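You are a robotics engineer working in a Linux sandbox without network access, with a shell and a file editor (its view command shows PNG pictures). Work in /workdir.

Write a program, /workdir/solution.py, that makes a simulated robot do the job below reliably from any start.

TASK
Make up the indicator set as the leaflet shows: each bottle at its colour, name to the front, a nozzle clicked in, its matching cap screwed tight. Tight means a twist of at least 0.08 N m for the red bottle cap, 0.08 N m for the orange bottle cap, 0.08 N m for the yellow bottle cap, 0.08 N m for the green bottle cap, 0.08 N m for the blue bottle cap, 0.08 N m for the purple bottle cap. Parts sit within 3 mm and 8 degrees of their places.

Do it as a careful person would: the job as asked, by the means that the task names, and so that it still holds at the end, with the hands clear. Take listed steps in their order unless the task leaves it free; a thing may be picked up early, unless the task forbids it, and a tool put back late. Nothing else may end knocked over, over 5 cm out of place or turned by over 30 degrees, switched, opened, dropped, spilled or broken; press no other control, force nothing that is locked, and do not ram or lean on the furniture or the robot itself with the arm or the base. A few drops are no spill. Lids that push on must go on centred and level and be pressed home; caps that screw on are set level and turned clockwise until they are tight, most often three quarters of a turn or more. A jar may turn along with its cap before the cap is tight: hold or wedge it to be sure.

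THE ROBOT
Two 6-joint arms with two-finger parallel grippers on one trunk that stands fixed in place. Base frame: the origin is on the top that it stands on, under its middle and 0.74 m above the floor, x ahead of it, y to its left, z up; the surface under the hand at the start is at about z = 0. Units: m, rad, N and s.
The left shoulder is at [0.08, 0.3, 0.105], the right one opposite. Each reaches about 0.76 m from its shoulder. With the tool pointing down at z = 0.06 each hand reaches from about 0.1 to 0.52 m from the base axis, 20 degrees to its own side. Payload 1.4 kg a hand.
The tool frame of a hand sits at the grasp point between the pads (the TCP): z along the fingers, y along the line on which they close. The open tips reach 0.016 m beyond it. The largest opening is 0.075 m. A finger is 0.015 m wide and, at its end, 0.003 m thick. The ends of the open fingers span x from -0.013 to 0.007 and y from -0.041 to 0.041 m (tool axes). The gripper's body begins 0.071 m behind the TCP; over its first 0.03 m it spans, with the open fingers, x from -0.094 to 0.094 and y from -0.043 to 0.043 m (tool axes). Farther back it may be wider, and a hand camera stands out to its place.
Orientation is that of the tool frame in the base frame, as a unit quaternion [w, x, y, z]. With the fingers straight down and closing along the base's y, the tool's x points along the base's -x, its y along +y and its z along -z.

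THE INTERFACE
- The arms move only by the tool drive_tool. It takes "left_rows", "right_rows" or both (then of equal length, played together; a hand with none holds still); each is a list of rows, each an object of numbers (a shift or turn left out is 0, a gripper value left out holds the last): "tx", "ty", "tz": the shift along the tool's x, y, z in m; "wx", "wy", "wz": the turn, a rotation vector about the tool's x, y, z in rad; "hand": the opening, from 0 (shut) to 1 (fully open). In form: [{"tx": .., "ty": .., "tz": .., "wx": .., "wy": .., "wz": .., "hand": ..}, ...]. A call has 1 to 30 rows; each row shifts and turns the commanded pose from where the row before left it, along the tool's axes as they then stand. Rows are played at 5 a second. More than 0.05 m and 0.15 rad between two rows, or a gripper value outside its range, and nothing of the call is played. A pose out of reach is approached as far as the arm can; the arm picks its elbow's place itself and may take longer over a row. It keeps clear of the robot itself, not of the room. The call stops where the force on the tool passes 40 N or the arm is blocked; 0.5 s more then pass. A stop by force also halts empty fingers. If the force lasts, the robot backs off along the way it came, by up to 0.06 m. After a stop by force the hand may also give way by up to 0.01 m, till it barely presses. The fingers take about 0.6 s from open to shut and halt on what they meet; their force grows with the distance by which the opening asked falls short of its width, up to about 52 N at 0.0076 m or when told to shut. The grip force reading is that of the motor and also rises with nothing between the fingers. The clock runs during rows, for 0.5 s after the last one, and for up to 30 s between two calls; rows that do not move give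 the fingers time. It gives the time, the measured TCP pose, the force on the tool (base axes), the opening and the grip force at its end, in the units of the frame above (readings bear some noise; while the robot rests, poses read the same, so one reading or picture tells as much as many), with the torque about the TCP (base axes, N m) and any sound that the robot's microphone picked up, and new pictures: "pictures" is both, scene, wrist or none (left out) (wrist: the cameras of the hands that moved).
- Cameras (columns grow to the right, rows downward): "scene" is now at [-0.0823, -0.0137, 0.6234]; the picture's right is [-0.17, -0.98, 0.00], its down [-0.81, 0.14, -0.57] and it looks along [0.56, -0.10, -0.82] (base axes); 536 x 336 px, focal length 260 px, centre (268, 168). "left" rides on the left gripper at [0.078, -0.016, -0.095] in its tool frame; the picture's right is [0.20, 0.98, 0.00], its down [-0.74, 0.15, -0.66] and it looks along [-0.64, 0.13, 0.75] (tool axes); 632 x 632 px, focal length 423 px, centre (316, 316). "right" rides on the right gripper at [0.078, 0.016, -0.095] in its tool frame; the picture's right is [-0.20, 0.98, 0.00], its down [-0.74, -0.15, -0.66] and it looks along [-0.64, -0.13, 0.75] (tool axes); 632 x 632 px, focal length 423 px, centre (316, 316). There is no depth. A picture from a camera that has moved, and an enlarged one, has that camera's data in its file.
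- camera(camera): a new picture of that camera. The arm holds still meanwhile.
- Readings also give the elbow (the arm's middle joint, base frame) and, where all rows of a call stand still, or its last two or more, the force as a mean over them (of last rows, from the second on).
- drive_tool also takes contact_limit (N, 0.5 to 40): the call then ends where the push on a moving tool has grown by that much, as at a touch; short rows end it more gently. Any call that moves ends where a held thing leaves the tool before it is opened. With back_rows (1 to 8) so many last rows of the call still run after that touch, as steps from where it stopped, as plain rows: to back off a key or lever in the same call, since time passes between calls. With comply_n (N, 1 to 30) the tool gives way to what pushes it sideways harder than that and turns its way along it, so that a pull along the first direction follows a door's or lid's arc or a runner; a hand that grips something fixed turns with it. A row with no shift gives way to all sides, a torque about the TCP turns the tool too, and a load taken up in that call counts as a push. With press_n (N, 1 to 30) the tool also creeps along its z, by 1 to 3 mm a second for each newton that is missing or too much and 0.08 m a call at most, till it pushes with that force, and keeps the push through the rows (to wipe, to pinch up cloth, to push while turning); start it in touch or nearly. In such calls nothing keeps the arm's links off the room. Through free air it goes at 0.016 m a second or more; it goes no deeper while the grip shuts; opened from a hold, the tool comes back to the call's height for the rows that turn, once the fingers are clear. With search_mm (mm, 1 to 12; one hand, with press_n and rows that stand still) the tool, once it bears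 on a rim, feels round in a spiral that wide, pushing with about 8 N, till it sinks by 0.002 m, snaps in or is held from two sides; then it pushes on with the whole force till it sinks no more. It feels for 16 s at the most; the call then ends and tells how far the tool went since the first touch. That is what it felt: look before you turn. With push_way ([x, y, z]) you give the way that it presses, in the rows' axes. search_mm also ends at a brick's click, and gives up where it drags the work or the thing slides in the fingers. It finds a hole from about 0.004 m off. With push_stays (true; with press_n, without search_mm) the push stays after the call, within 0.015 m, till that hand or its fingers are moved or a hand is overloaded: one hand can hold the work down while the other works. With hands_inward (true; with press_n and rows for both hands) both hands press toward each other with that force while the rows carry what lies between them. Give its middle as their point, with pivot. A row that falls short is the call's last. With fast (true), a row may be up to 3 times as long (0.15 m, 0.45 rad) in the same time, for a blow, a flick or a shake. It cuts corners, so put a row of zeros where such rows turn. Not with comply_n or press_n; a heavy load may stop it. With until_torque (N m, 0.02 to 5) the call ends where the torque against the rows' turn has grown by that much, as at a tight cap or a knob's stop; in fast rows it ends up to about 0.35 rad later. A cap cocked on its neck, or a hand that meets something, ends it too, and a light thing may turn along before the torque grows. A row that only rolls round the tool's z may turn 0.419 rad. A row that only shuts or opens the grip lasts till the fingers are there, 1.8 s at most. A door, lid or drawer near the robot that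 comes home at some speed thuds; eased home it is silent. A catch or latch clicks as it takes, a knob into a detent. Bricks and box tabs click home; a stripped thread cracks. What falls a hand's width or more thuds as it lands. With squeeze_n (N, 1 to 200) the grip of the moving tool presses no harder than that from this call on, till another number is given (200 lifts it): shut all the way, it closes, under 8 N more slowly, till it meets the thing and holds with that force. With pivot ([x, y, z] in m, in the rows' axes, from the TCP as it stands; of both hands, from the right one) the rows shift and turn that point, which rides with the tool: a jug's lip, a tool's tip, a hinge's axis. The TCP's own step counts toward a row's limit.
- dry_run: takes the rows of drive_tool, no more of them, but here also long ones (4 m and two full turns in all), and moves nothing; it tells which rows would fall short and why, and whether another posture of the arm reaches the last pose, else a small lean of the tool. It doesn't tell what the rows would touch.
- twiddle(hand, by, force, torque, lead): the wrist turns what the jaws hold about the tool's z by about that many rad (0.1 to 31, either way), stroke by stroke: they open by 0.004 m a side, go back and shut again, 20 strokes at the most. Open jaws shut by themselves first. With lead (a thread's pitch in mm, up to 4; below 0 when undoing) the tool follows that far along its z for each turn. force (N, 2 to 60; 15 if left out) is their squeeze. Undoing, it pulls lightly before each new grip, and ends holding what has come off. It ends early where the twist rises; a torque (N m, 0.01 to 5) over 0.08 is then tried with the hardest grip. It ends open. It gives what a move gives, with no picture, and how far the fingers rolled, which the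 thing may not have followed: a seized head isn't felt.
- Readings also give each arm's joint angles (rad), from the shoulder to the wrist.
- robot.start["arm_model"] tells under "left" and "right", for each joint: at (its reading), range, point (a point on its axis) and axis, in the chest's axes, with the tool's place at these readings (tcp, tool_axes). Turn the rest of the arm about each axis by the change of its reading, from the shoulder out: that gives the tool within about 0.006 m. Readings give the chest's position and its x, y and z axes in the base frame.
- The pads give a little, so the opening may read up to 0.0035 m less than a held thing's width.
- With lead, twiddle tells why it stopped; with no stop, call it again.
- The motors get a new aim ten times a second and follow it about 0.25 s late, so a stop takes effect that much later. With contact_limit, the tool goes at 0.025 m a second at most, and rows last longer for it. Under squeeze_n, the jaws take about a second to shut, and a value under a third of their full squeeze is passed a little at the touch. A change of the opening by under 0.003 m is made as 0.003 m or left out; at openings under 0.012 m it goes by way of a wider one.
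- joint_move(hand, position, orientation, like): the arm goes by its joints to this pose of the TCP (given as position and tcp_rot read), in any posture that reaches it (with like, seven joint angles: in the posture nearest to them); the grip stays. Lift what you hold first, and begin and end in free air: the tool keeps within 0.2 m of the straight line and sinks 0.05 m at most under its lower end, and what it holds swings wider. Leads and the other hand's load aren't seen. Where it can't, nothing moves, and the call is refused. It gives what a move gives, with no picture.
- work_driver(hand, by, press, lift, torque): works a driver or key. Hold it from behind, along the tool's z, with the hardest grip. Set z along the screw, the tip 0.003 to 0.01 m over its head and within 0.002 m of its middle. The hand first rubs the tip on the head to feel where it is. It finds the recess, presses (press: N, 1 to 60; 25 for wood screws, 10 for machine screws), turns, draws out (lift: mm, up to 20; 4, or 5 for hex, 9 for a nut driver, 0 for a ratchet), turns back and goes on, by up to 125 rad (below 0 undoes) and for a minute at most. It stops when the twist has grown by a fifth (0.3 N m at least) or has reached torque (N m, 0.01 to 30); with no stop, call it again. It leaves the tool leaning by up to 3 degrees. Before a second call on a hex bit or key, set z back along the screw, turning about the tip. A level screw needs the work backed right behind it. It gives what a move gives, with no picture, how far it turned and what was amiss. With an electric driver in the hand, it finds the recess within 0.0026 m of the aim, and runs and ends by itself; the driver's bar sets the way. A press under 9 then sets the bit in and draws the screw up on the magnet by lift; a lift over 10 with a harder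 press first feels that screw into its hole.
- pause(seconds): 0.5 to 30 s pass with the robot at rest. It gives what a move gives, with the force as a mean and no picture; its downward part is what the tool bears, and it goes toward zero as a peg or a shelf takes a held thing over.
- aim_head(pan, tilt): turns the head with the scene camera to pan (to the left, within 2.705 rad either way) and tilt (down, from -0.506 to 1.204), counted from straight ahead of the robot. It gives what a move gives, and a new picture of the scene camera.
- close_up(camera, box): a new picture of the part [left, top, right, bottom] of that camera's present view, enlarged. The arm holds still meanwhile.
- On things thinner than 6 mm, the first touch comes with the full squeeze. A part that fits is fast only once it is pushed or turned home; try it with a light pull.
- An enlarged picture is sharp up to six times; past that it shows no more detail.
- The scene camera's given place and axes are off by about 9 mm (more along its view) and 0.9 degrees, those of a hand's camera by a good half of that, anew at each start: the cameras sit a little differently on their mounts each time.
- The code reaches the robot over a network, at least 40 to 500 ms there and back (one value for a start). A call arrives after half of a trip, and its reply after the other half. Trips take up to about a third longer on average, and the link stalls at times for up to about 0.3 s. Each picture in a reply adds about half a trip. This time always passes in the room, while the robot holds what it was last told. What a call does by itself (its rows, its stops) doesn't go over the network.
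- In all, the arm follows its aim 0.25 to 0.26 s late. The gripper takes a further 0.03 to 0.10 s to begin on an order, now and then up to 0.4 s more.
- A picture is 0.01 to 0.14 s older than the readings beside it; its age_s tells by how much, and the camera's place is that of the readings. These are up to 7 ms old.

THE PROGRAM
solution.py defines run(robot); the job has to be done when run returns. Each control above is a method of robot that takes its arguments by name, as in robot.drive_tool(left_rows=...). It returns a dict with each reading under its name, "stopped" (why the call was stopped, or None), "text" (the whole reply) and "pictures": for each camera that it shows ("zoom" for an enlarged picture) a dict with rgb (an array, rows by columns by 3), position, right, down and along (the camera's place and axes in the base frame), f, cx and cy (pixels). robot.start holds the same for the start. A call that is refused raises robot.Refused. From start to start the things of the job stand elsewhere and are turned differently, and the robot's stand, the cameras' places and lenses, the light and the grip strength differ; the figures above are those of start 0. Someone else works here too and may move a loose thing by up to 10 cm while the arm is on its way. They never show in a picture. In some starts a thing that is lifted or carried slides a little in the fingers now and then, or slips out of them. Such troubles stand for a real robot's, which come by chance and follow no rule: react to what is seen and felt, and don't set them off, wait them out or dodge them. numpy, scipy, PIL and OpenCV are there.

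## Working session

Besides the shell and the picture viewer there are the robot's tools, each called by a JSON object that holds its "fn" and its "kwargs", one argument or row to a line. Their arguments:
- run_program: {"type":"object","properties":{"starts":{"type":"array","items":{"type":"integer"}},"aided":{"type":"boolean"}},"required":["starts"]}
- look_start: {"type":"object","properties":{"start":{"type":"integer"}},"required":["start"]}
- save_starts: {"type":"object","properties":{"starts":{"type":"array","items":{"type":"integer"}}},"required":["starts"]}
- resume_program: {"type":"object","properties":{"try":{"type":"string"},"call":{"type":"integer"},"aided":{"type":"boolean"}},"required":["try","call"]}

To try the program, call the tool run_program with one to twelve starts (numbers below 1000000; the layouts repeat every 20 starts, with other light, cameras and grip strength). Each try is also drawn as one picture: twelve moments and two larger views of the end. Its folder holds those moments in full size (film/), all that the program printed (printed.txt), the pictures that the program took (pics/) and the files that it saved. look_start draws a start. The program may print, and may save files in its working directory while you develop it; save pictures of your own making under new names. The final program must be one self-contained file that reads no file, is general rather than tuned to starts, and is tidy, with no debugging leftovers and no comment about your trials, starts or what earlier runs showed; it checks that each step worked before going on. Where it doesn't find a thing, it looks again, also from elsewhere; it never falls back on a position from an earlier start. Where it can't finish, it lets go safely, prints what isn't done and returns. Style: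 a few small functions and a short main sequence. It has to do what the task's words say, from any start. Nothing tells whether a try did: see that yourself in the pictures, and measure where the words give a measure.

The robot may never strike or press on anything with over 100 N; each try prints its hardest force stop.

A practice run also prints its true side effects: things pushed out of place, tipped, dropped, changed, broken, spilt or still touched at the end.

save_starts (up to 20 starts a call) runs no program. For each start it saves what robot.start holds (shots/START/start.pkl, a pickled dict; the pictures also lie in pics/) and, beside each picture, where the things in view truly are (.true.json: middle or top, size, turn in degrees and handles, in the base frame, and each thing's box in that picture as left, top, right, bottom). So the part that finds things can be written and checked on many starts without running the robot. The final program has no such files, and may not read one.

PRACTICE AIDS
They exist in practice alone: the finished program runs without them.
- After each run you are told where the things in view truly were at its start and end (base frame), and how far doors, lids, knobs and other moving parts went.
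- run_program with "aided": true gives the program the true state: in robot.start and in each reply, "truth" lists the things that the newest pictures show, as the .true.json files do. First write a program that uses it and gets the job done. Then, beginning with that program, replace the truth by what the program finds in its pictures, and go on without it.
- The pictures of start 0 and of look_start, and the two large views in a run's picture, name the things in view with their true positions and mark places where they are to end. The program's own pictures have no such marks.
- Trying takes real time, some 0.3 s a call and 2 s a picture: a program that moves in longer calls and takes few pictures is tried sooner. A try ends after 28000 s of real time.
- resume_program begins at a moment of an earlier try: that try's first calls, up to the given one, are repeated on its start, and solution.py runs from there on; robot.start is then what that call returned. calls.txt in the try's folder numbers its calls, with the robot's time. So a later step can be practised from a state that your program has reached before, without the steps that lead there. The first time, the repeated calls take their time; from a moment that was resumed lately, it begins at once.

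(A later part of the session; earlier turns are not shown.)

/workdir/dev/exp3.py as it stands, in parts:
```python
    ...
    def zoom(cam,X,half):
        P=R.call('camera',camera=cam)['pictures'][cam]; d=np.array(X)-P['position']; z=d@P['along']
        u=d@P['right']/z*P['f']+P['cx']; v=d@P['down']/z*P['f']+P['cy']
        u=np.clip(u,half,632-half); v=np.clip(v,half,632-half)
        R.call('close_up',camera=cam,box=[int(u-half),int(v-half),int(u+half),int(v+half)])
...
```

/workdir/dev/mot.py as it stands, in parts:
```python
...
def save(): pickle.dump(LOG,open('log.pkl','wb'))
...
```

{"fn": "run_program", "kwargs": {
  "starts": [189,190,191,192,193,194,195,196,197,198,199,200]
}}

```text
start 189: the program ran to its end; ended at 1464 s after 771 calls; force stops 0; side effects: none; picture: runs/058_start189/film.png
truly, at the start (base frame, m): red dropper bottle middle [0.464, 0.23, 0.038], turned -89.0 degrees; orange dropper bottle middle [0.188, 0.157, 0.038], turned -75.0 degrees; yellow dropper bottle middle [0.462, 0.153, 0.038], turned 50.0 degrees; green dropper bottle middle [0.257, 0.184, 0.038], turned 32.0 degrees; blue dropper bottle middle [0.365, 0.149, 0.038], turned -83.0 degrees; purple dropper bottle middle [0.203, 0.097, 0.038], turned -84.0 degrees; red bottle cap middle [0.295, -0.566, 0.013], turned -51.0 degrees; orange bottle cap middle [0.347, -0.322, 0.02], turned -126.0 degrees; yellow bottle cap middle [0.281, -0.381, 0.013], turned -140.0 degrees; green bottle cap middle [0.413, -0.474, 0.02], turned -110.0 degrees; dropper nozzle middle [0.449, -0.145, 0.024], turned -68.0 degrees; purple bottle cap middle [0.376, -0.405, 0.02], turned -90.0 degrees; leaflet middle [0.6, -0.161, 0.133], turned -89.0 degrees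; nozzle block middle [0.406, -0.041, 0.008], turned -68.0 degrees
truly, at the end (base frame, m): red dropper bottle middle [0.28, 0.033, 0.043], turned -89.0 degrees; orange dropper bottle middle [0.28, -0.025, 0.043], turned -89.0 degrees; yellow dropper bottle middle [0.28, -0.083, 0.043], turned -89.0 degrees; green dropper bottle middle [0.28, -0.141, 0.043], turned -88.0 degrees; blue dropper bottle middle [0.28, -0.199, 0.043], turned -88.0 degrees; purple dropper bottle middle [0.28, -0.257, 0.043], turned -88.0 degrees; red bottle cap middle [0.28, 0.033, 0.089], turned 92.0 degrees; dropper nozzle middle [0.28, -0.025, 0.089], turned -73.0 degrees; orange bottle cap middle [0.28, -0.025, 0.089], turned -155.0 degrees; yellow bottle cap middle [0.28, -0.083, 0.089], turned 167.0 degrees; green bottle cap middle [0.28, -0.141, 0.089], turned -64.0 degrees; blue bottle cap middle [0.28, -0.199, 0.089], turned 151.0 degrees; purple bottle cap middle [0.28, -0.257, 0.089], turned -57.0 degrees; nozzle block middle [0.401, -0.043, 0.008], turned -68.0 degrees; leaflet middle [0.6, -0.161, 0.133], turned -89.0 degrees
The indicator set is made up.

start 190: the program ran to its end; ended at 1953 s after 872 calls; force stops 0; side effects: none; picture: runs/058_start190/film.png
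truly, at the start (base frame, m): red dropper bottle middle [0.354, 0.223, 0.038], turned 130.0 degrees; orange dropper bottle middle [0.182, 0.183, 0.038], turned -73.0 degrees; yellow dropper bottle middle [0.4, 0.283, 0.038], turned -86.0 degrees; green dropper bottle middle [0.222, 0.279, 0.038], turned -90.0 degrees; blue dropper bottle middle [0.317, 0.154, 0.038], turned -112.0 degrees; purple dropper bottle middle [0.255, 0.224, 0.038], turned -93.0 degrees; red bottle cap middle [0.143, -0.527, 0.02], turned -71.0 degrees; orange bottle cap middle [0.49, -0.302, 0.02], turned -68.0 degrees; yellow bottle cap middle [0.167, -0.237, 0.02], turned -90.0 degrees; green bottle cap middle [0.418, -0.382, 0.013], turned 140.0 degrees; blue bottle cap middle [0.155, -0.451, 0.013], turned 118.0 degrees; dropper nozzle middle [0.344, -0.261, 0.008], turned -171.0 degrees; nozzle block middle [0.325, -0.057, 0.008], turned -107.0 degrees; leaflet middle [0.519, -0.004, 0.133], turned -93.0 degrees
truly, at the end (base frame, m): red dropper bottle middle [0.23, 0.033, 0.043], turned -90.0 degrees; orange dropper bottle middle [0.23, -0.025, 0.043], turned -90.0 degrees; yellow dropper bottle middle [0.23, -0.083, 0.043], turned -88.0 degrees; green dropper bottle middle [0.23, -0.141, 0.043], turned -88.0 degrees; blue dropper bottle middle [0.23, -0.199, 0.043], turned -88.0 degrees; purple dropper bottle middle [0.23, -0.257, 0.043], turned -90.0 degrees; red bottle cap middle [0.23, 0.033, 0.089], turned 62.0 degrees; orange bottle cap middle [0.23, -0.025, 0.089], turned -38.0 degrees; yellow bottle cap middle [0.23, -0.083, 0.089], turned -178.0 degrees; green bottle cap middle [0.23, -0.141, 0.089], turned -56.0 degrees; blue bottle cap middle [0.23, -0.199, 0.089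], turned -28.0 degrees; dropper nozzle middle [0.23, -0.025, 0.089], turned -173.0 degrees; purple bottle cap middle [0.23, -0.257, 0.089], turned -70.0 degrees; nozzle block middle [0.321, -0.095, 0.008], turned -108.0 degrees; leaflet middle [0.519, -0.004, 0.133], turned -93.0 degrees
The indicator set is made up.

start 191: the program ran to its end; ended at 1478 s after 807 calls; force stops 0; side effects: none; picture: runs/058_start191/film.png
truly, at the start (base frame, m): red dropper bottle middle [0.329, 0.333, 0.038], turned -117.0 degrees; orange dropper bottle middle [0.271, 0.239, 0.038], turned -19.0 degrees; yellow dropper bottle middle [0.301, 0.444, 0.038], turned 63.0 degrees; blue dropper bottle middle [0.353, 0.223, 0.038], turned -69.0 degrees; purple dropper bottle middle [0.154, 0.215, 0.038], turned -109.0 degrees; dropper nozzle middle [0.372, 0.162, 0.024], turned -96.0 degrees; orange bottle cap middle [0.253, -0.389, 0.013], turned -3.0 degrees; yellow bottle cap middle [0.228, -0.282, 0.013], turned 104.0 degrees; green bottle cap middle [0.321, -0.378, 0.02], turned -120.0 degrees; blue bottle cap middle [0.175, -0.253, 0.02], turned -61.0 degrees; purple bottle cap middle [0.335, -0.271, 0.02], turned -64.0 degrees; nozzle block middle [0.361, 0.05, 0.008], turned -96.0 degrees; leaflet middle [0.52, -0.003, 0.133], turned -93.0 degrees
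truly, at the end (base frame, m): red dropper bottle middle [0.23, 0.133, 0.043], turned -91.0 degrees; orange dropper bottle middle [0.23, 0.075, 0.043], turned -89.0 degrees; yellow dropper bottle middle [0.23, 0.017, 0.043], turned -88.0 degrees; green dropper bottle middle [0.23, -0.041, 0.043], turned -90.0 degrees; blue dropper bottle middle [0.23, -0.099, 0.043], turned -88.0 degrees; purple dropper bottle middle [0.23, -0.157, 0.043], turned -88.0 degrees; red bottle cap middle [0.23, 0.133, 0.089], turned 9.0 degrees; orange bottle cap middle [0.23, 0.075, 0.089], turned -43.0 degrees; yellow bottle cap middle [0.23, 0.017, 0.089], turned -138.0 degrees; green bottle cap middle [0.23, -0.041, 0.089], turned -72.0 degrees; blue bottle cap middle [0.23, -0.099, 0.089], turned -29.0 degrees; dropper nozzle middle [0.23, -0.041, 0.089], turned -73.0 degrees; purple bottle cap middle [0.23, -0.157, 0.089], turned -48.0 degrees; nozzle block middle [0.352, 0.053, 0.008], turned -94.0 degrees; leaflet middle [0.52, -0.003, 0.133], turned -93.0 degrees; blue test lead middle [0.2, -0.684, 0.003]
The indicator set is made up.

start 192: the program ran to its end; ended at 1460 s after 713 calls; force stops 0; side effects: none; picture: runs/058_start192/film.png
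truly, at the start (base frame, m): red dropper bottle middle [0.404, 0.21, 0.038], turned -89.0 degrees; orange dropper bottle middle [0.2, 0.198, 0.038], turned 7.0 degrees; yellow dropper bottle middle [0.397, 0.268, 0.038], turned -139.0 degrees; green dropper bottle middle [0.305, 0.368, 0.038], turned -55.0 degrees; blue dropper bottle middle [0.298, 0.155, 0.038], turned 10.0 degrees; purple dropper bottle middle [0.177, 0.281, 0.038], turned -86.0 degrees; orange bottle cap middle [0.417, -0.28, 0.02], turned -113.0 degrees; yellow bottle cap middle [0.369, -0.226, 0.02], turned -128.0 degrees; blue bottle cap middle [0.268, -0.345, 0.02], turned -89.0 degrees; purple bottle cap middle [0.321, -0.364, 0.02], turned -74.0 degrees; leaflet middle [0.556, -0.169, 0.133], turned -91.0 degrees; nozzle block middle [0.376, -0.023, 0.008], turned -107.0 degrees
truly, at the end (base frame, m): red dropper bottle middle [0.23, 0.083, 0.043], turned -92.0 degrees; orange dropper bottle middle [0.23, 0.025, 0.043], turned -88.0 degrees; yellow dropper bottle middle [0.23, -0.033, 0.043], turned -90.0 degrees; green dropper bottle middle [0.23, -0.091, 0.043], turned -90.0 degrees; blue dropper bottle middle [0.23, -0.149, 0.043], turned -88.0 degrees; purple dropper bottle middle [0.23, -0.207, 0.043], turned -89.0 degrees; red bottle cap middle [0.23, 0.083, 0.089], turned 32.0 degrees; orange bottle cap middle [0.23, 0.025, 0.089], turned -127.0 degrees; yellow bottle cap middle [0.23, -0.033, 0.089], turned -143.0 degrees; green bottle cap middle [0.23, -0.091, 0.089], turned -97.0 degrees; blue bottle cap middle [0.23, -0.149, 0.089], turned -57.0 degrees; purple bottle cap middle [0.23, -0.207, 0.089], turned -46.0 degrees; leaflet middle [0.556, -0.169, 0.133], turned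 -91.0 degrees; nozzle block middle [0.339, -0.011, 0.008], turned -107.0 degrees
Trouble at red: the red cap lies otherwise than it seemed.
The indicator set is made up.

start 193: the program ran to its end; ended at 1684 s after 769 calls; force stops 0; side effects: none; picture: runs/058_start193/film.png
truly, at the start (base frame, m): red dropper bottle middle [0.271, 0.19, 0.038], turned -97.0 degrees; orange dropper bottle middle [0.208, 0.175, 0.038], turned 11.0 degrees; yellow dropper bottle middle [0.5, 0.331, 0.038], turned -123.0 degrees; green dropper bottle middle [0.349, 0.367, 0.038], turned 155.0 degrees; blue dropper bottle middle [0.46, 0.198, 0.038], turned -108.0 degrees; purple dropper bottle middle [0.391, 0.209, 0.038], turned -62.0 degrees; dropper nozzle middle [0.412, 0.137, 0.008], turned 51.0 degrees; red bottle cap middle [0.238, -0.333, 0.02], turned -65.0 degrees; orange bottle cap middle [0.478, -0.366, 0.02], turned -95.0 degrees; yellow bottle cap middle [0.439, -0.216, 0.013], turned -92.0 degrees; green bottle cap middle [0.41, -0.366, 0.013], turned -31.0 degrees; blue bottle cap middle [0.362, -0.429, 0.02], turned -85.0 degrees; dropper nozzle middle [0.341, -0.216, 0.024], turned -94.0 degrees; purple bottle cap middle [0.324, -0.344, 0.02], turned -93.0 degrees; nozzle block middle [0.348, -0.103, 0.008], turned -94.0 degrees; leaflet middle [0.606, -0.07, 0.133], turned -88.0 degrees
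truly, at the end (base frame, m): red dropper bottle middle [0.28, 0.083, 0.043], turned -88.0 degrees; orange dropper bottle middle [0.28, 0.025, 0.043], turned -88.0 degrees; yellow dropper bottle middle [0.28, -0.033, 0.043], turned -89.0 degrees; green dropper bottle middle [0.28, -0.091, 0.043], turned -88.0 degrees; blue dropper bottle middle [0.28, -0.149, 0.043], turned -88.0 degrees; purple dropper bottle middle [0.28, -0.207, 0.043], turned -88.0 degrees; red bottle cap middle [0.28, 0.083, 0.089], turned 108.0 degrees; orange bottle cap middle [0.28, 0.025, 0.089], turned -1.0 degrees; yellow bottle cap middle [0.28, -0.033, 0.089], turned -146.0 degrees; green bottle cap middle [0.28, -0.091, 0.089], turned 154.0 degrees; blue bottle cap middle [0.28, -0.149, 0.089], turned -36.0 degrees; purple bottle cap middle [0.28, -0.207, 0.089], turned -57.0 degrees; nozzle block middle [0.339, -0.111, 0.008], turned -94.0 degrees; leaflet middle [0.606, -0.07, 0.133], turned -88.0 degrees
Trouble at red: the red cap cannot be taken to its place as it is held.
The indicator set is made up.

start 194: the program ran to its end; ended at 1667 s after 817 calls; force stops 0; side effects: none; picture: runs/058_start194/film.png
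truly, at the start (base frame, m): red dropper bottle middle [0.469, 0.277, 0.038], turned -59.0 degrees; orange dropper bottle middle [0.28, 0.16, 0.038], turned -103.0 degrees; yellow dropper bottle middle [0.398, 0.251, 0.038], turned -93.0 degrees; green dropper bottle middle [0.178, 0.228, 0.038], turned -91.0 degrees; blue dropper bottle middle [0.383, 0.162, 0.038], turned -10.0 degrees; purple dropper bottle middle [0.281, 0.22, 0.038], turned 70.0 degrees; orange bottle cap middle [0.48, -0.315, 0.02], turned -67.0 degrees; yellow bottle cap middle [0.198, -0.299, 0.02], turned -97.0 degrees; green bottle cap middle [0.411, -0.366, 0.013], turned 177.0 degrees; dropper nozzle middle [0.391, -0.155, 0.024], turned -77.0 degrees; blue bottle cap middle [0.354, -0.324, 0.02], turned -80.0 degrees; dropper nozzle middle [0.395, -0.269, 0.008], turned 143.0 degrees; purple bottle cap middle [0.264, -0.365, 0.02], turned -119.0 degrees; nozzle block middle [0.375, -0.09, 0.008], turned -77.0 degrees; leaflet middle [0.578, -0.029, 0.133], turned -81.0 degrees
truly, at the end (base frame, m): red dropper bottle middle [0.28, 0.083, 0.043], turned -90.0 degrees; orange dropper bottle middle [0.28, 0.025, 0.043], turned -88.0 degrees; yellow dropper bottle middle [0.28, -0.033, 0.043], turned -88.0 degrees; green dropper bottle middle [0.28, -0.091, 0.043], turned -89.0 degrees; blue dropper bottle middle [0.28, -0.149, 0.043], turned -88.0 degrees; purple dropper bottle middle [0.28, -0.207, 0.043], turned -89.0 degrees; red bottle cap middle [0.28, 0.083, 0.089], turned 15.0 degrees; orange bottle cap middle [0.28, 0.025, 0.089], turned 43.0 degrees; yellow bottle cap middle [0.28, -0.033, 0.089], turned -49.0 degrees; green bottle cap middle [0.28, -0.091, 0.089],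 turned -12.0 degrees; blue bottle cap middle [0.28, -0.149, 0.089], turned -77.0 degrees; dropper nozzle middle [0.28, 0.025, 0.089], turned -152.0 degrees; purple bottle cap middle [0.28, -0.207, 0.089], turned -90.0 degrees; nozzle block middle [0.374, -0.089, 0.008], turned -77.0 degrees; leaflet middle [0.578, -0.029, 0.133], turned -81.0 degrees
Trouble at orange: the orange cap lies otherwise than it seemed.
The indicator set is made up.

start 195: the program ran to its end; ended at 1550 s after 780 calls; force stops 0; side effects: none; picture: runs/058_start195/film.png
truly, at the start (base frame, m): red dropper bottle middle [0.454, 0.335, 0.038], turned -81.0 degrees; orange dropper bottle middle [0.324, 0.248, 0.038], turned -71.0 degrees; yellow dropper bottle middle [0.387, 0.335, 0.038], turned -60.0 degrees; green dropper bottle middle [0.217, 0.327, 0.038], turned -89.0 degrees; blue dropper bottle middle [0.391, 0.263, 0.038], turned -124.0 degrees; purple dropper bottle middle [0.265, 0.231, 0.038], turned -107.0 degrees; dropper nozzle middle [0.391, 0.17, 0.008], turned -111.0 degrees; orange bottle cap middle [0.499, -0.269, 0.02], turned -85.0 degrees; yellow bottle cap middle [0.251, -0.292, 0.02], turned -75.0 degrees; green bottle cap middle [0.443, -0.406, 0.013], turned 47.0 degrees; blue bottle cap middle [0.31, -0.296, 0.02], turned -72.0 degrees; purple bottle cap middle [0.395, -0.314, 0.02], turned -91.0 degrees; leaflet middle [0.561, 0.042, 0.133], turned -98.0 degrees; nozzle block middle [0.369, -0.004, 0.008], turned -90.0 degrees; blue test lead middle [0.25, -0.684, 0.003]
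truly, at the end (base frame, m): red dropper bottle middle [0.28, 0.133, 0.043], turned -88.0 degrees; orange dropper bottle middle [0.28, 0.075, 0.043], turned -88.0 degrees; yellow dropper bottle middle [0.28, 0.017, 0.043], turned -88.0 degrees; green dropper bottle middle [0.28, -0.041, 0.043], turned -91.0 degrees; blue dropper bottle middle [0.28, -0.099, 0.043], turned -88.0 degrees; purple dropper bottle middle [0.28, -0.157, 0.043], turned -90.0 degrees; red bottle cap middle [0.28, 0.133, 0.089], turned -56.0 degrees; orange bottle cap middle [0.28, 0.075, 0.089], turned -23.0 degrees; yellow bottle cap middle [0.28, 0.017, 0.089], turned 2.0 degrees; dropper nozzle middle [0.28, -0.041, 0.089], turned -75.0 degrees; green bottle cap middle [0.28, -0.041, 0.089], turned 169.0 degrees; blue bottle cap middle [0.28, -0.099, 0.089], turned -59.0 degrees; purple bottle cap middle [0.28, -0.157, 0.089], turned -78.0 degrees; nozzle block middle [0.367, -0.01, 0.008], turned -90.0 degrees; leaflet middle [0.561, 0.042, 0.133], turned -98.0 degrees
Trouble at green: the green bottle cannot be taken to its place as it is held.
Trouble at red: the grip on the nozzle has missed.
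The indicator set is made up.

start 196: the program ran to its end; ended at 1773 s after 846 calls; force stops 0; side effects: none; picture: runs/058_start196/film.png
truly, at the start (base frame, m): red dropper bottle middle [0.368, 0.139, 0.038], turned -96.0 degrees; orange dropper bottle middle [0.262, 0.063, 0.038], turned -67.0 degrees; yellow dropper bottle middle [0.27, 0.297, 0.038], turned -95.0 degrees; green dropper bottle middle [0.128, 0.225, 0.038], turned -103.0 degrees; blue dropper bottle middle [0.353, 0.088, 0.038], turned 88.0 degrees; purple dropper bottle middle [0.229, 0.13, 0.038], turned 179.0 degrees; dropper nozzle middle [0.272, 0.0, 0.024], turned -91.0 degrees; orange bottle cap middle [0.325, -0.438, 0.02], turned -91.0 degrees; dropper nozzle middle [0.269, -0.09, 0.024], turned -91.0 degrees; yellow bottle cap middle [0.217, -0.384, 0.02], turned -85.0 degrees; dropper nozzle middle [0.268, -0.135, 0.024], turned -91.0 degrees; green bottle cap middle [0.165, -0.373, 0.013], turned -161.0 degrees; dropper nozzle middle [0.267, -0.18, 0.024], turned -91.0 degrees; blue bottle cap middle [0.208, -0.429, 0.013], turned -170.0 degrees; dropper nozzle middle [0.266, -0.225, 0.024], turned -91.0 degrees; purple bottle cap middle [0.296, -0.332, 0.02], turned -94.0 degrees
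truly, at the end (base frame, m): red dropper bottle middle [0.18, 0.033, 0.043], turned -90.0 degrees; orange dropper bottle middle [0.18, -0.025, 0.043], turned -89.0 degrees; yellow dropper bottle middle [0.18, -0.083, 0.043], turned -88.0 degrees; green dropper bottle middle [0.18, -0.141, 0.043], turned -90.0 degrees; blue dropper bottle middle [0.18, -0.199, 0.043], turned -89.0 degrees; purple dropper bottle middle [0.18, -0.257, 0.043], turned -88.0 degrees; red bottle cap middle [0.18, 0.033, 0.089], turned -85.0 degrees; orange bottle cap middle [0.18, -0.025, 0.089], turned -47.0 degrees; dropper nozzle middle [0.18, -0.141, 0.089], turned -80.0 degrees; yellow bottle cap middle [0.18, -0.083, 0.089], turned -116.0 degrees; green bottle cap middle [0.351, -0.379, 0.013], turned -3.0 degrees; blue bottle cap middle [0.18, -0.199, 0.089], turned -164.0 degrees; purple bottle cap middle [0.18, -0.257, 0.089], turned -121.0 degrees; leaflet middle [0.45, -0.185, 0.133], turned -87.0 degrees; nozzle block middle [0.256, -0.127, 0.008], turned -93.0 degrees
Trouble at green: the green bottle lies otherwise than it seemed.
Trouble at green: the green bottle is not where it was.
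Trouble at orange: the nozzle does not go into its place.
Trouble at red: the red cap is not where it was.
Trouble at green: the green cap has slipped out of the fingers.
Trouble at purple: the purple cap cannot be taken to its place as it is held.
Trouble at green: the green cap lies otherwise than it seemed.
Trouble at green: the green cap cannot be gripped where it is.
Trouble at green: the green cap cannot be gripped where it is.
Trouble at green: the green cap cannot be gripped where it is.
Trouble at green: the green cap cannot be gripped where it is.
Trouble at green: the green cap cannot be gripped where it is.
Trouble at green: the green cap cannot be gripped where it is.
Trouble at green: the green cap cannot be gripped where it is.
Trouble at green: the green cap cannot be gripped where it is.
Not done: green cap.

start 197: the program ran to its end; ended at 1530 s after 799 calls; force stops 0; side effects: none; picture: runs/058_start197/film.png
truly, at the start (base frame, m): red dropper bottle middle [0.349, 0.218, 0.038], turned -79.0 degrees; orange dropper bottle middle [0.258, 0.149, 0.038], turned -115.0 degrees; yellow dropper bottle middle [0.425, 0.298, 0.038], turned -78.0 degrees; green dropper bottle middle [0.171, 0.187, 0.038], turned -63.0 degrees; blue dropper bottle middle [0.363, 0.126, 0.038], turned 163.0 degrees; purple dropper bottle middle [0.276, 0.231, 0.038], turned -116.0 degrees; red bottle cap middle [0.412, -0.399, 0.013], turned -157.0 degrees; orange bottle cap middle [0.404, -0.456, 0.02], turned -75.0 degrees; yellow bottle cap middle [0.218, -0.348, 0.013], turned -7.0 degrees; dropper nozzle middle [0.351, -0.215, 0.024], turned -74.0 degrees; blue bottle cap middle [0.203, -0.475, 0.013], turned -149.0 degrees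; dropper nozzle middle [0.363, -0.259, 0.024], turned -74.0 degrees; purple bottle cap middle [0.29, -0.367, 0.02], turned -112.0 degrees; nozzle block middle [0.332, -0.15, 0.008], turned -74.0 degrees; leaflet middle [0.52, -0.109, 0.133], turned -92.0 degrees
truly, at the end (base frame, m): red dropper bottle middle [0.23, 0.033, 0.043], turned -92.0 degrees; orange dropper bottle middle [0.23, -0.025, 0.043], turned -90.0 degrees; yellow dropper bottle middle [0.23, -0.083, 0.043], turned -88.0 degrees; green dropper bottle middle [0.23, -0.141, 0.043], turned -90.0 degrees; blue dropper bottle middle [0.23, -0.199, 0.043], turned -91.0 degrees; purple dropper bottle middle [0.23, -0.257, 0.043], turned -88.0 degrees; red bottle cap middle [0.23, 0.033, 0.089], turned 145.0 degrees; orange bottle cap middle [0.23, -0.025, 0.089], turned -60.0 degrees; yellow bottle cap middle [0.23, -0.083, 0.089], turned -179.0 degrees; green bottle cap middle [0.23, -0.141, 0.089], turned -62.0 degrees; blue bottle cap middle [0.23, -0.199, 0.089], turned 147.0 degrees; dropper nozzle middle [0.23, -0.025, 0.089], turned -30.0 degrees; purple bottle cap middle [0.23, -0.257, 0.089], turned -80.0 degrees; nozzle block middle [0.322, -0.155, 0.008], turned -75.0 degrees; leaflet middle [0.52, -0.109, 0.133], turned -92.0 degrees
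The indicator set is made up.

start 198: the program ran to its end; ended at 1645 s after 837 calls; force stops 0; side effects: none; picture: runs/058_start198/film.png
truly, at the start (base frame, m): red dropper bottle middle [0.35, 0.371, 0.038], turned -79.0 degrees; orange dropper bottle middle [0.157, 0.245, 0.038], turned -87.0 degrees; yellow dropper bottle middle [0.426, 0.452, 0.038], turned -59.0 degrees; blue dropper bottle middle [0.372, 0.264, 0.038], turned -110.0 degrees; purple dropper bottle middle [0.287, 0.318, 0.038], turned -60.0 degrees; dropper nozzle middle [0.366, 0.165, 0.024], turned -90.0 degrees; red bottle cap middle [0.285, -0.401, 0.02], turned -122.0 degrees; orange bottle cap middle [0.485, -0.148, 0.02], turned -99.0 degrees; yellow bottle cap middle [0.277, -0.221, 0.013], turned 160.0 degrees; green bottle cap middle [0.424, -0.314, 0.02], turned -96.0 degrees; blue bottle cap middle [0.335, -0.276, 0.02], turned -57.0 degrees; dropper nozzle middle [0.352, -0.12, 0.008], turned 92.0 degrees; purple bottle cap middle [0.352, -0.2, 0.02], turned -72.0 degrees; leaflet middle [0.541, 0.122, 0.133], turned -87.0 degrees; nozzle block middle [0.367, 0.053, 0.008], turned -90.0 degrees; blue test lead middle [0.2, -0.634, 0.003]
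truly, at the end (base frame, m): red dropper bottle middle [0.23, 0.183, 0.043], turned -89.0 degrees; orange dropper bottle middle [0.23, 0.125, 0.043], turned -88.0 degrees; yellow dropper bottle middle [0.23, 0.067, 0.043], turned -88.0 degrees; green dropper bottle middle [0.23, 0.009, 0.043], turned -88.0 degrees; blue dropper bottle middle [0.23, -0.049, 0.043], turned -88.0 degrees; purple dropper bottle middle [0.23, -0.107, 0.043], turned -89.0 degrees; dropper nozzle middle [0.23, 0.009, 0.089], turned -59.0 degrees; red bottle cap middle [0.23, 0.183, 0.089], turned -74.0 degrees; orange bottle cap middle [0.23, 0.125, 0.089], turned -40.0 degrees; yellow bottle cap middle [0.23, 0.067, 0.089], turned -58.0 degrees; green bottle cap middle [0.23, 0.009, 0.089], turned -113.0 degrees; blue bottle cap middle [0.23, -0.049, 0.089], turned -42.0 degrees; purple bottle cap middle [0.23, -0.107, 0.089], turned -39.0 degrees; nozzle block middle [0.363, 0.056, 0.008], turned -89.0 degrees; leaflet middle [0.541, 0.122, 0.133], turned -87.0 degrees; blue test lead middle [0.2, -0.634, 0.003]
Trouble at orange: the nozzle does not go into its place.
Trouble at blue: the nozzle is not where it was.
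The indicator set is made up.

start 199: the program ran to its end; ended at 1703 s after 791 calls; force stops 0; side effects: none; picture: runs/058_start199/film.png
truly, at the start (base frame, m): red dropper bottle middle [0.322, 0.255, 0.038], turned -63.0 degrees; orange dropper bottle middle [0.212, 0.17, 0.038], turned -174.0 degrees; yellow dropper bottle middle [0.452, 0.304, 0.038], turned -76.0 degrees; green dropper bottle middle [0.375, 0.328, 0.038], turned -95.0 degrees; blue dropper bottle middle [0.285, 0.153, 0.038], turned -129.0 degrees; purple dropper bottle middle [0.213, 0.229, 0.038], turned 27.0 degrees; dropper nozzle middle [0.346, 0.111, 0.008], turned 149.0 degrees; orange bottle cap middle [0.322, -0.368, 0.013], turned 45.0 degrees; yellow bottle cap middle [0.26, -0.308, 0.013], turned -152.0 degrees; blue bottle cap middle [0.23, -0.371, 0.02], turned -71.0 degrees; purple bottle cap middle [0.314, -0.311, 0.02], turned -105.0 degrees; leaflet middle [0.518, -0.159, 0.133], turned -84.0 degrees; nozzle block middle [0.307, -0.092, 0.008], turned -99.0 degrees
truly, at the end (base frame, m): red dropper bottle middle [0.23, 0.083, 0.043], turned -88.0 degrees; orange dropper bottle middle [0.23, 0.025, 0.043], turned -92.0 degrees; yellow dropper bottle middle [0.23, -0.033, 0.043], turned -88.0 degrees; green dropper bottle middle [0.23, -0.091, 0.043], turned -88.0 degrees; blue dropper bottle middle [0.23, -0.149, 0.043], turned -91.0 degrees; purple dropper bottle middle [0.23, -0.207, 0.043], turned -88.0 degrees; dropper nozzle middle [0.23, 0.025, 0.089], turned -140.0 degrees; red bottle cap middle [0.23, 0.083, 0.089], turned -9.0 degrees; orange bottle cap middle [0.23, 0.025, 0.089], turned -152.0 degrees; yellow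 bottle cap middle [0.23, -0.033, 0.089], turned -128.0 degrees; green bottle cap middle [0.23, -0.091, 0.089], turned -64.0 degrees; blue bottle cap middle [0.23, -0.149, 0.089], turned -25.0 degrees; purple bottle cap middle [0.23, -0.207, 0.089], turned -87.0 degrees; leaflet middle [0.518, -0.159, 0.133], turned -84.0 degrees; nozzle block middle [0.317, -0.061, 0.008], turned -100.0 degrees
Trouble at orange: the orange cap cannot be got down to the table.
The indicator set is made up.

start 200: the program ran to its end; ended at 1745 s after 861 calls; force stops 0; side effects: none; picture: runs/058_start200/film.png
truly, at the start (base frame, m): red dropper bottle middle [0.351, 0.166, 0.038], turned -161.0 degrees; orange dropper bottle middle [0.151, 0.127, 0.038], turned -91.0 degrees; yellow dropper bottle middle [0.416, 0.215, 0.038], turned -77.0 degrees; green dropper bottle middle [0.165, 0.272, 0.038], turned -65.0 degrees; blue dropper bottle middle [0.467, 0.047, 0.038], turned -82.0 degrees; purple dropper bottle middle [0.284, 0.093, 0.038], turned -66.0 degrees; red bottle cap middle [0.176, -0.466, 0.02], turned -98.0 degrees; purple bottle cap middle [0.369, -0.417, 0.013], turned 86.0 degrees; leaflet middle [0.516, -0.205, 0.133], turned -93.0 degrees; nozzle block middle [0.33, -0.21, 0.008], turned -93.0 degrees
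truly, at the end (base frame, m): red dropper bottle middle [0.23, -0.017, 0.043], turned -88.0 degrees; orange dropper bottle middle [0.23, -0.075, 0.043], turned -90.0 degrees; yellow dropper bottle middle [0.23, -0.133, 0.043], turned -88.0 degrees; green dropper bottle middle [0.23, -0.191, 0.043], turned -92.0 degrees; blue dropper bottle middle [0.23, -0.249, 0.043], turned -88.0 degrees; purple dropper bottle middle [0.23, -0.307, 0.043], turned -88.0 degrees; red bottle cap middle [0.23, -0.017, 0.089], turned -46.0 degrees; orange bottle cap middle [0.23, -0.075, 0.089], turned -41.0 degrees; yellow bottle cap middle [0.23, -0.133, 0.089], turned -2.0 degrees; green bottle cap middle [0.23, -0.191, 0.089], turned -42.0 degrees; blue bottle cap middle [0.23, -0.249, 0.089], turned -125.0 degrees; purple bottle cap middle [0.23, -0.307, 0.089], turned 92.0 degrees; nozzle block middle [0.324, -0.213, 0.008], turned -94.0 degrees; leaflet middle [0.516, -0.205, 0.133], turned -93.0 degrees
Trouble at orange: the nozzle does not go into its place.
Trouble at blue: the nozzle cannot be taken to its place as it is held.
Trouble at yellow: the yellow cap cannot be gripped where it is.
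The indicator set is made up.
```

```bash
cd /workdir && python3 - <<'E'
from PIL import Image, ImageDraw
import glob
W=Image.new('RGB',(536*3,336*4))
for k,s in enumerate(range(189,201)):
    z=sorted(glob.glob(f'runs/058_start{s}/pics/*zoom.png'),key=lambda f:int(f.split('/')[-1].split('_')[0]))[-1]
    m=Image.open(z).convert('RGB').resize((536,336)); ImageDraw.Draw(m).text((5,5),str(s),fill=(255,255,0)); W.paste(m,(536*(k%3),336*(k//3)))
W.save('/tmp/ends.png')
E
ls runs/058_start196/film; ls runs/058_start196/pics | grep png | sort -n | tail -22 | tr '\n' ' '
```

```text
00_0s.png
01_53s.png
02_104s.png
03_171s.png
04_268s.png
05_420s.png
06_585s.png
07_780s.png
08_986s.png
09_1215s.png
10_1497s.png
11_1773s.png
665_right.png 675_right.png 682_right.png 691_right.png 698_right.png 706_right.png 717_right.png 756_right.png 759_right.png 767_right.png 770_right.png 777_right.png 786_right.png 789_right.png 798_left.png 831_left.png 834_right.png 838_right.png 846_right.png 854_right.png 910_right.png 912_zoom.png 
```

View /tmp/ends.png

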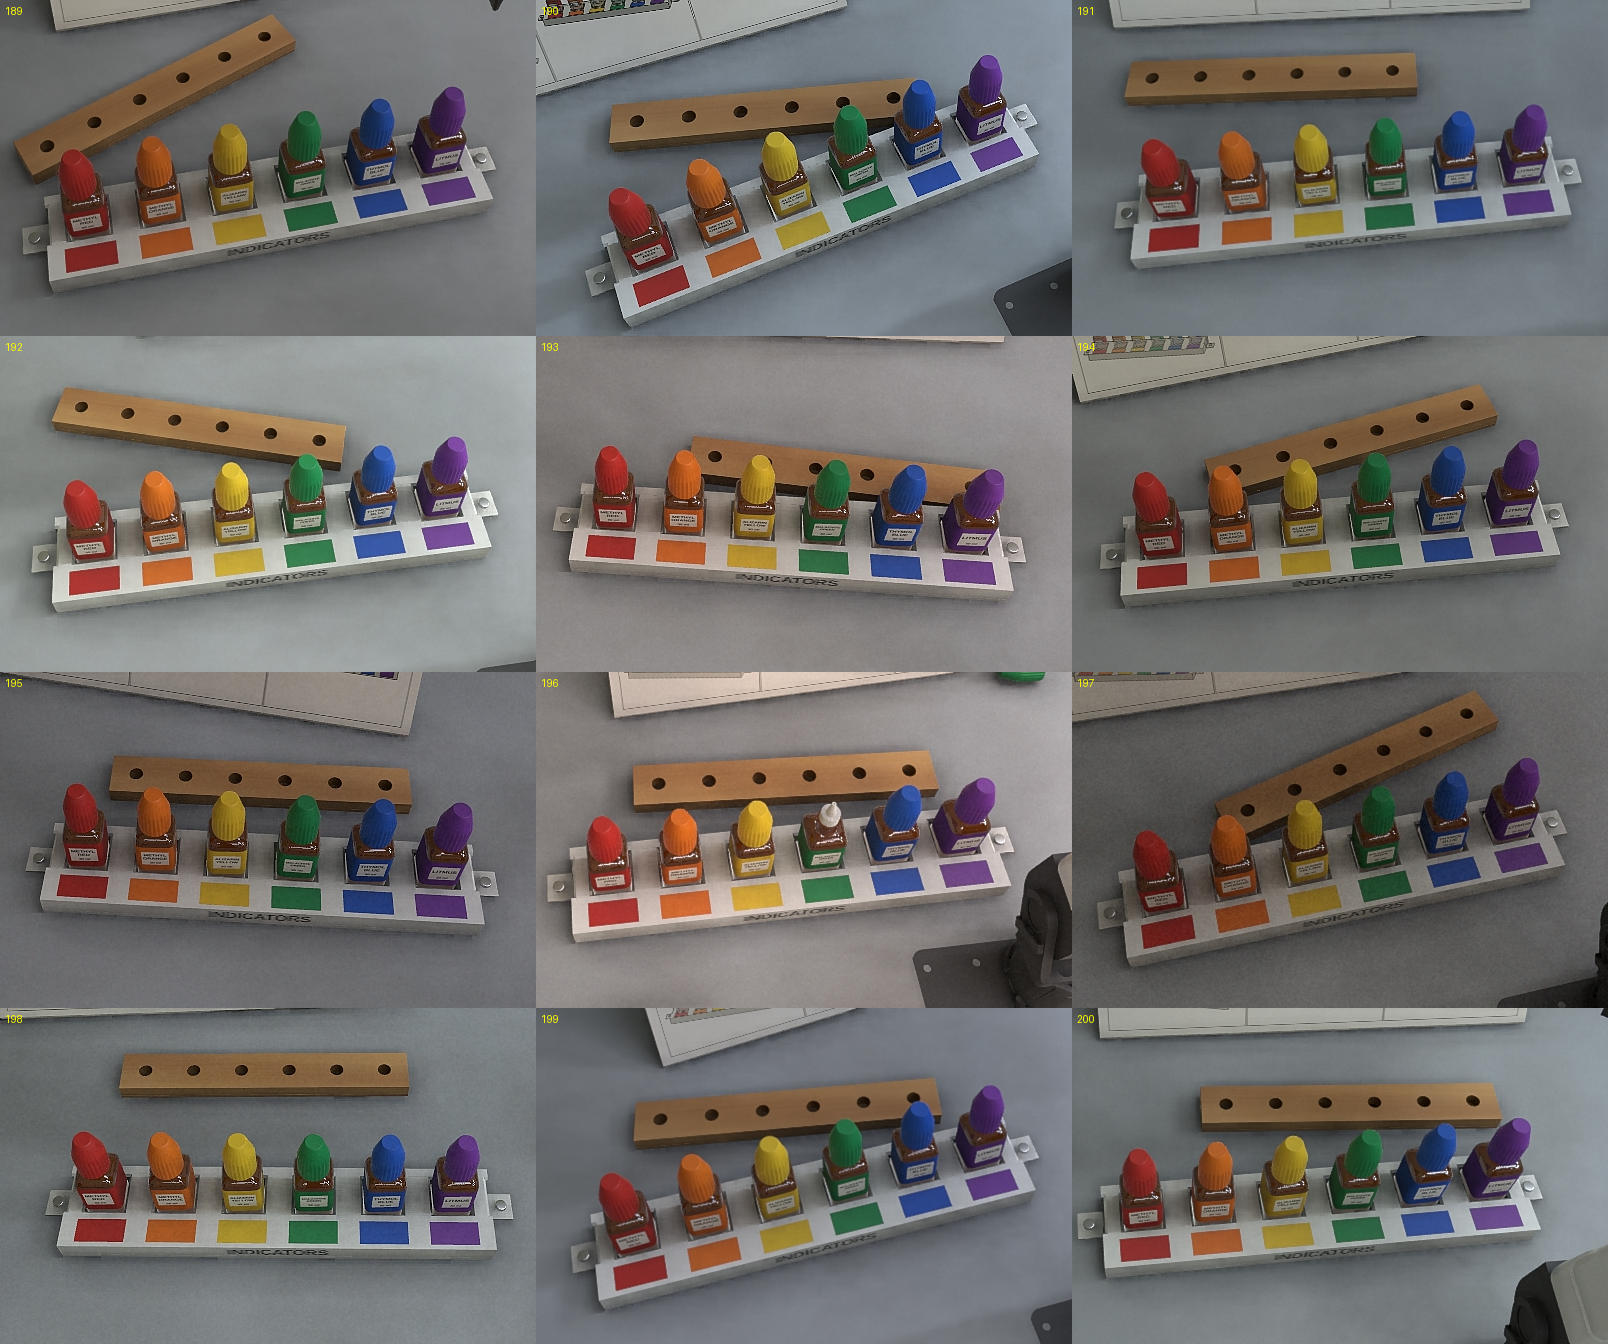

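View /workdir/runs/058_start196/film.png

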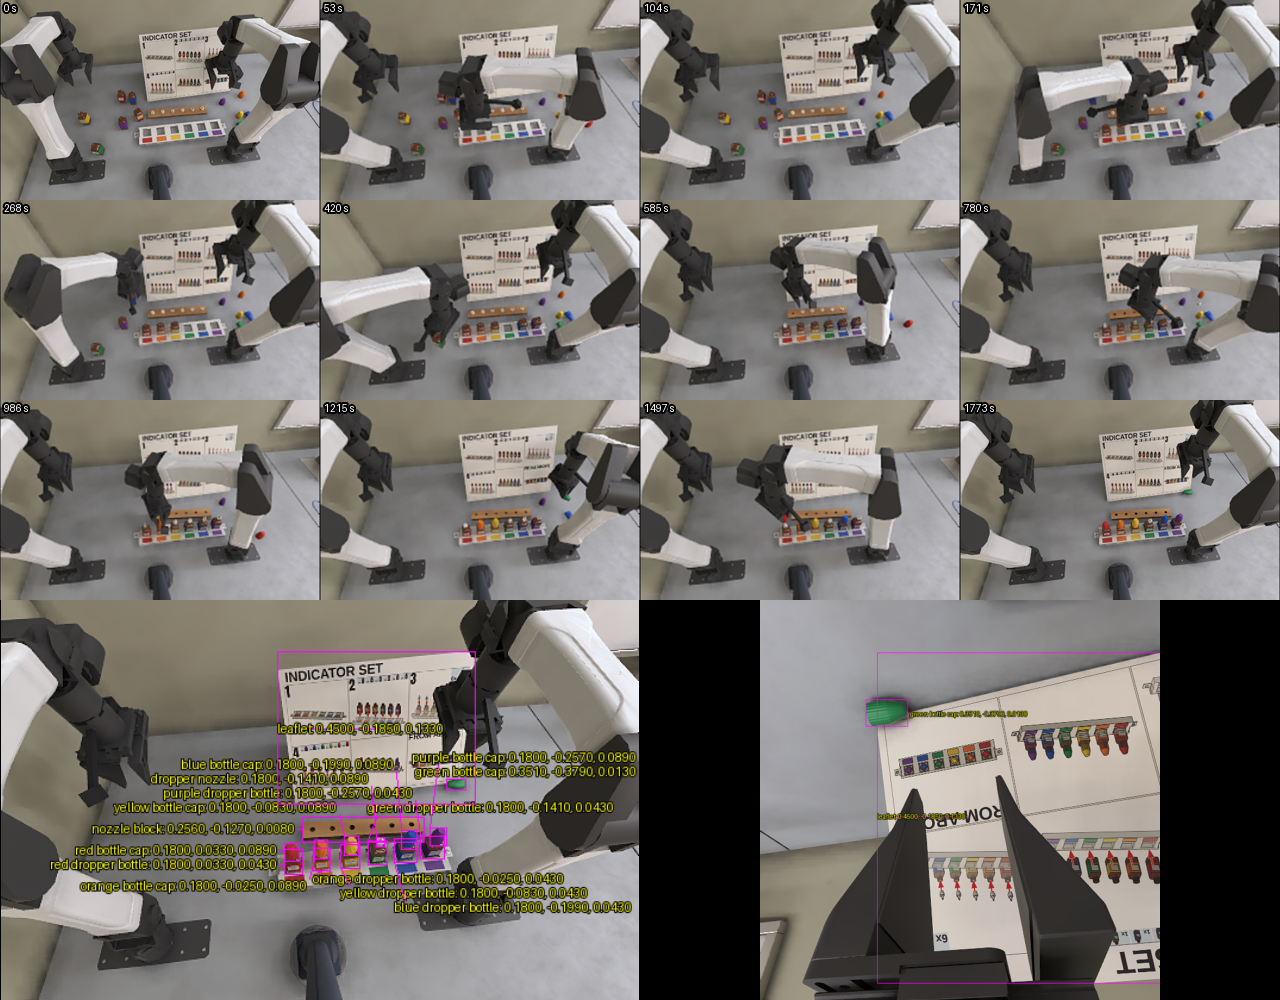

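```bash
cd /workdir && cmp solution.py runs/058_start200/solution.py && echo "same as tested"; python3 -m py_compile solution.py && echo compiles; grep -nE "open\(|pickle|truth|np\.load|imread|imwrite|TODO|debug" solution.py; grep -n "^import\|^from" solution.py; grep -n "print(" solution.py
```

```text
same as tested
compiles
7:import copy
8:import itertools
9:from contextlib import suppress
10:from dataclasses import dataclass, field
12:import cv2
13:import numpy as np
14:from scipy.optimize import least_squares, linear_sum_assignment
15:from scipy.spatial.transform import Rotation
1902:            print(f"The {cap.colour} bottle leans.")
1919:                print(f"Trouble at {COLOURS[i]}: {failure}.")
1938:    print("Not done: " + ", ".join(undone) + "." if undone else "The indicator set is made up.")
1951:        print(f"Cannot go on: {failure}.")
```

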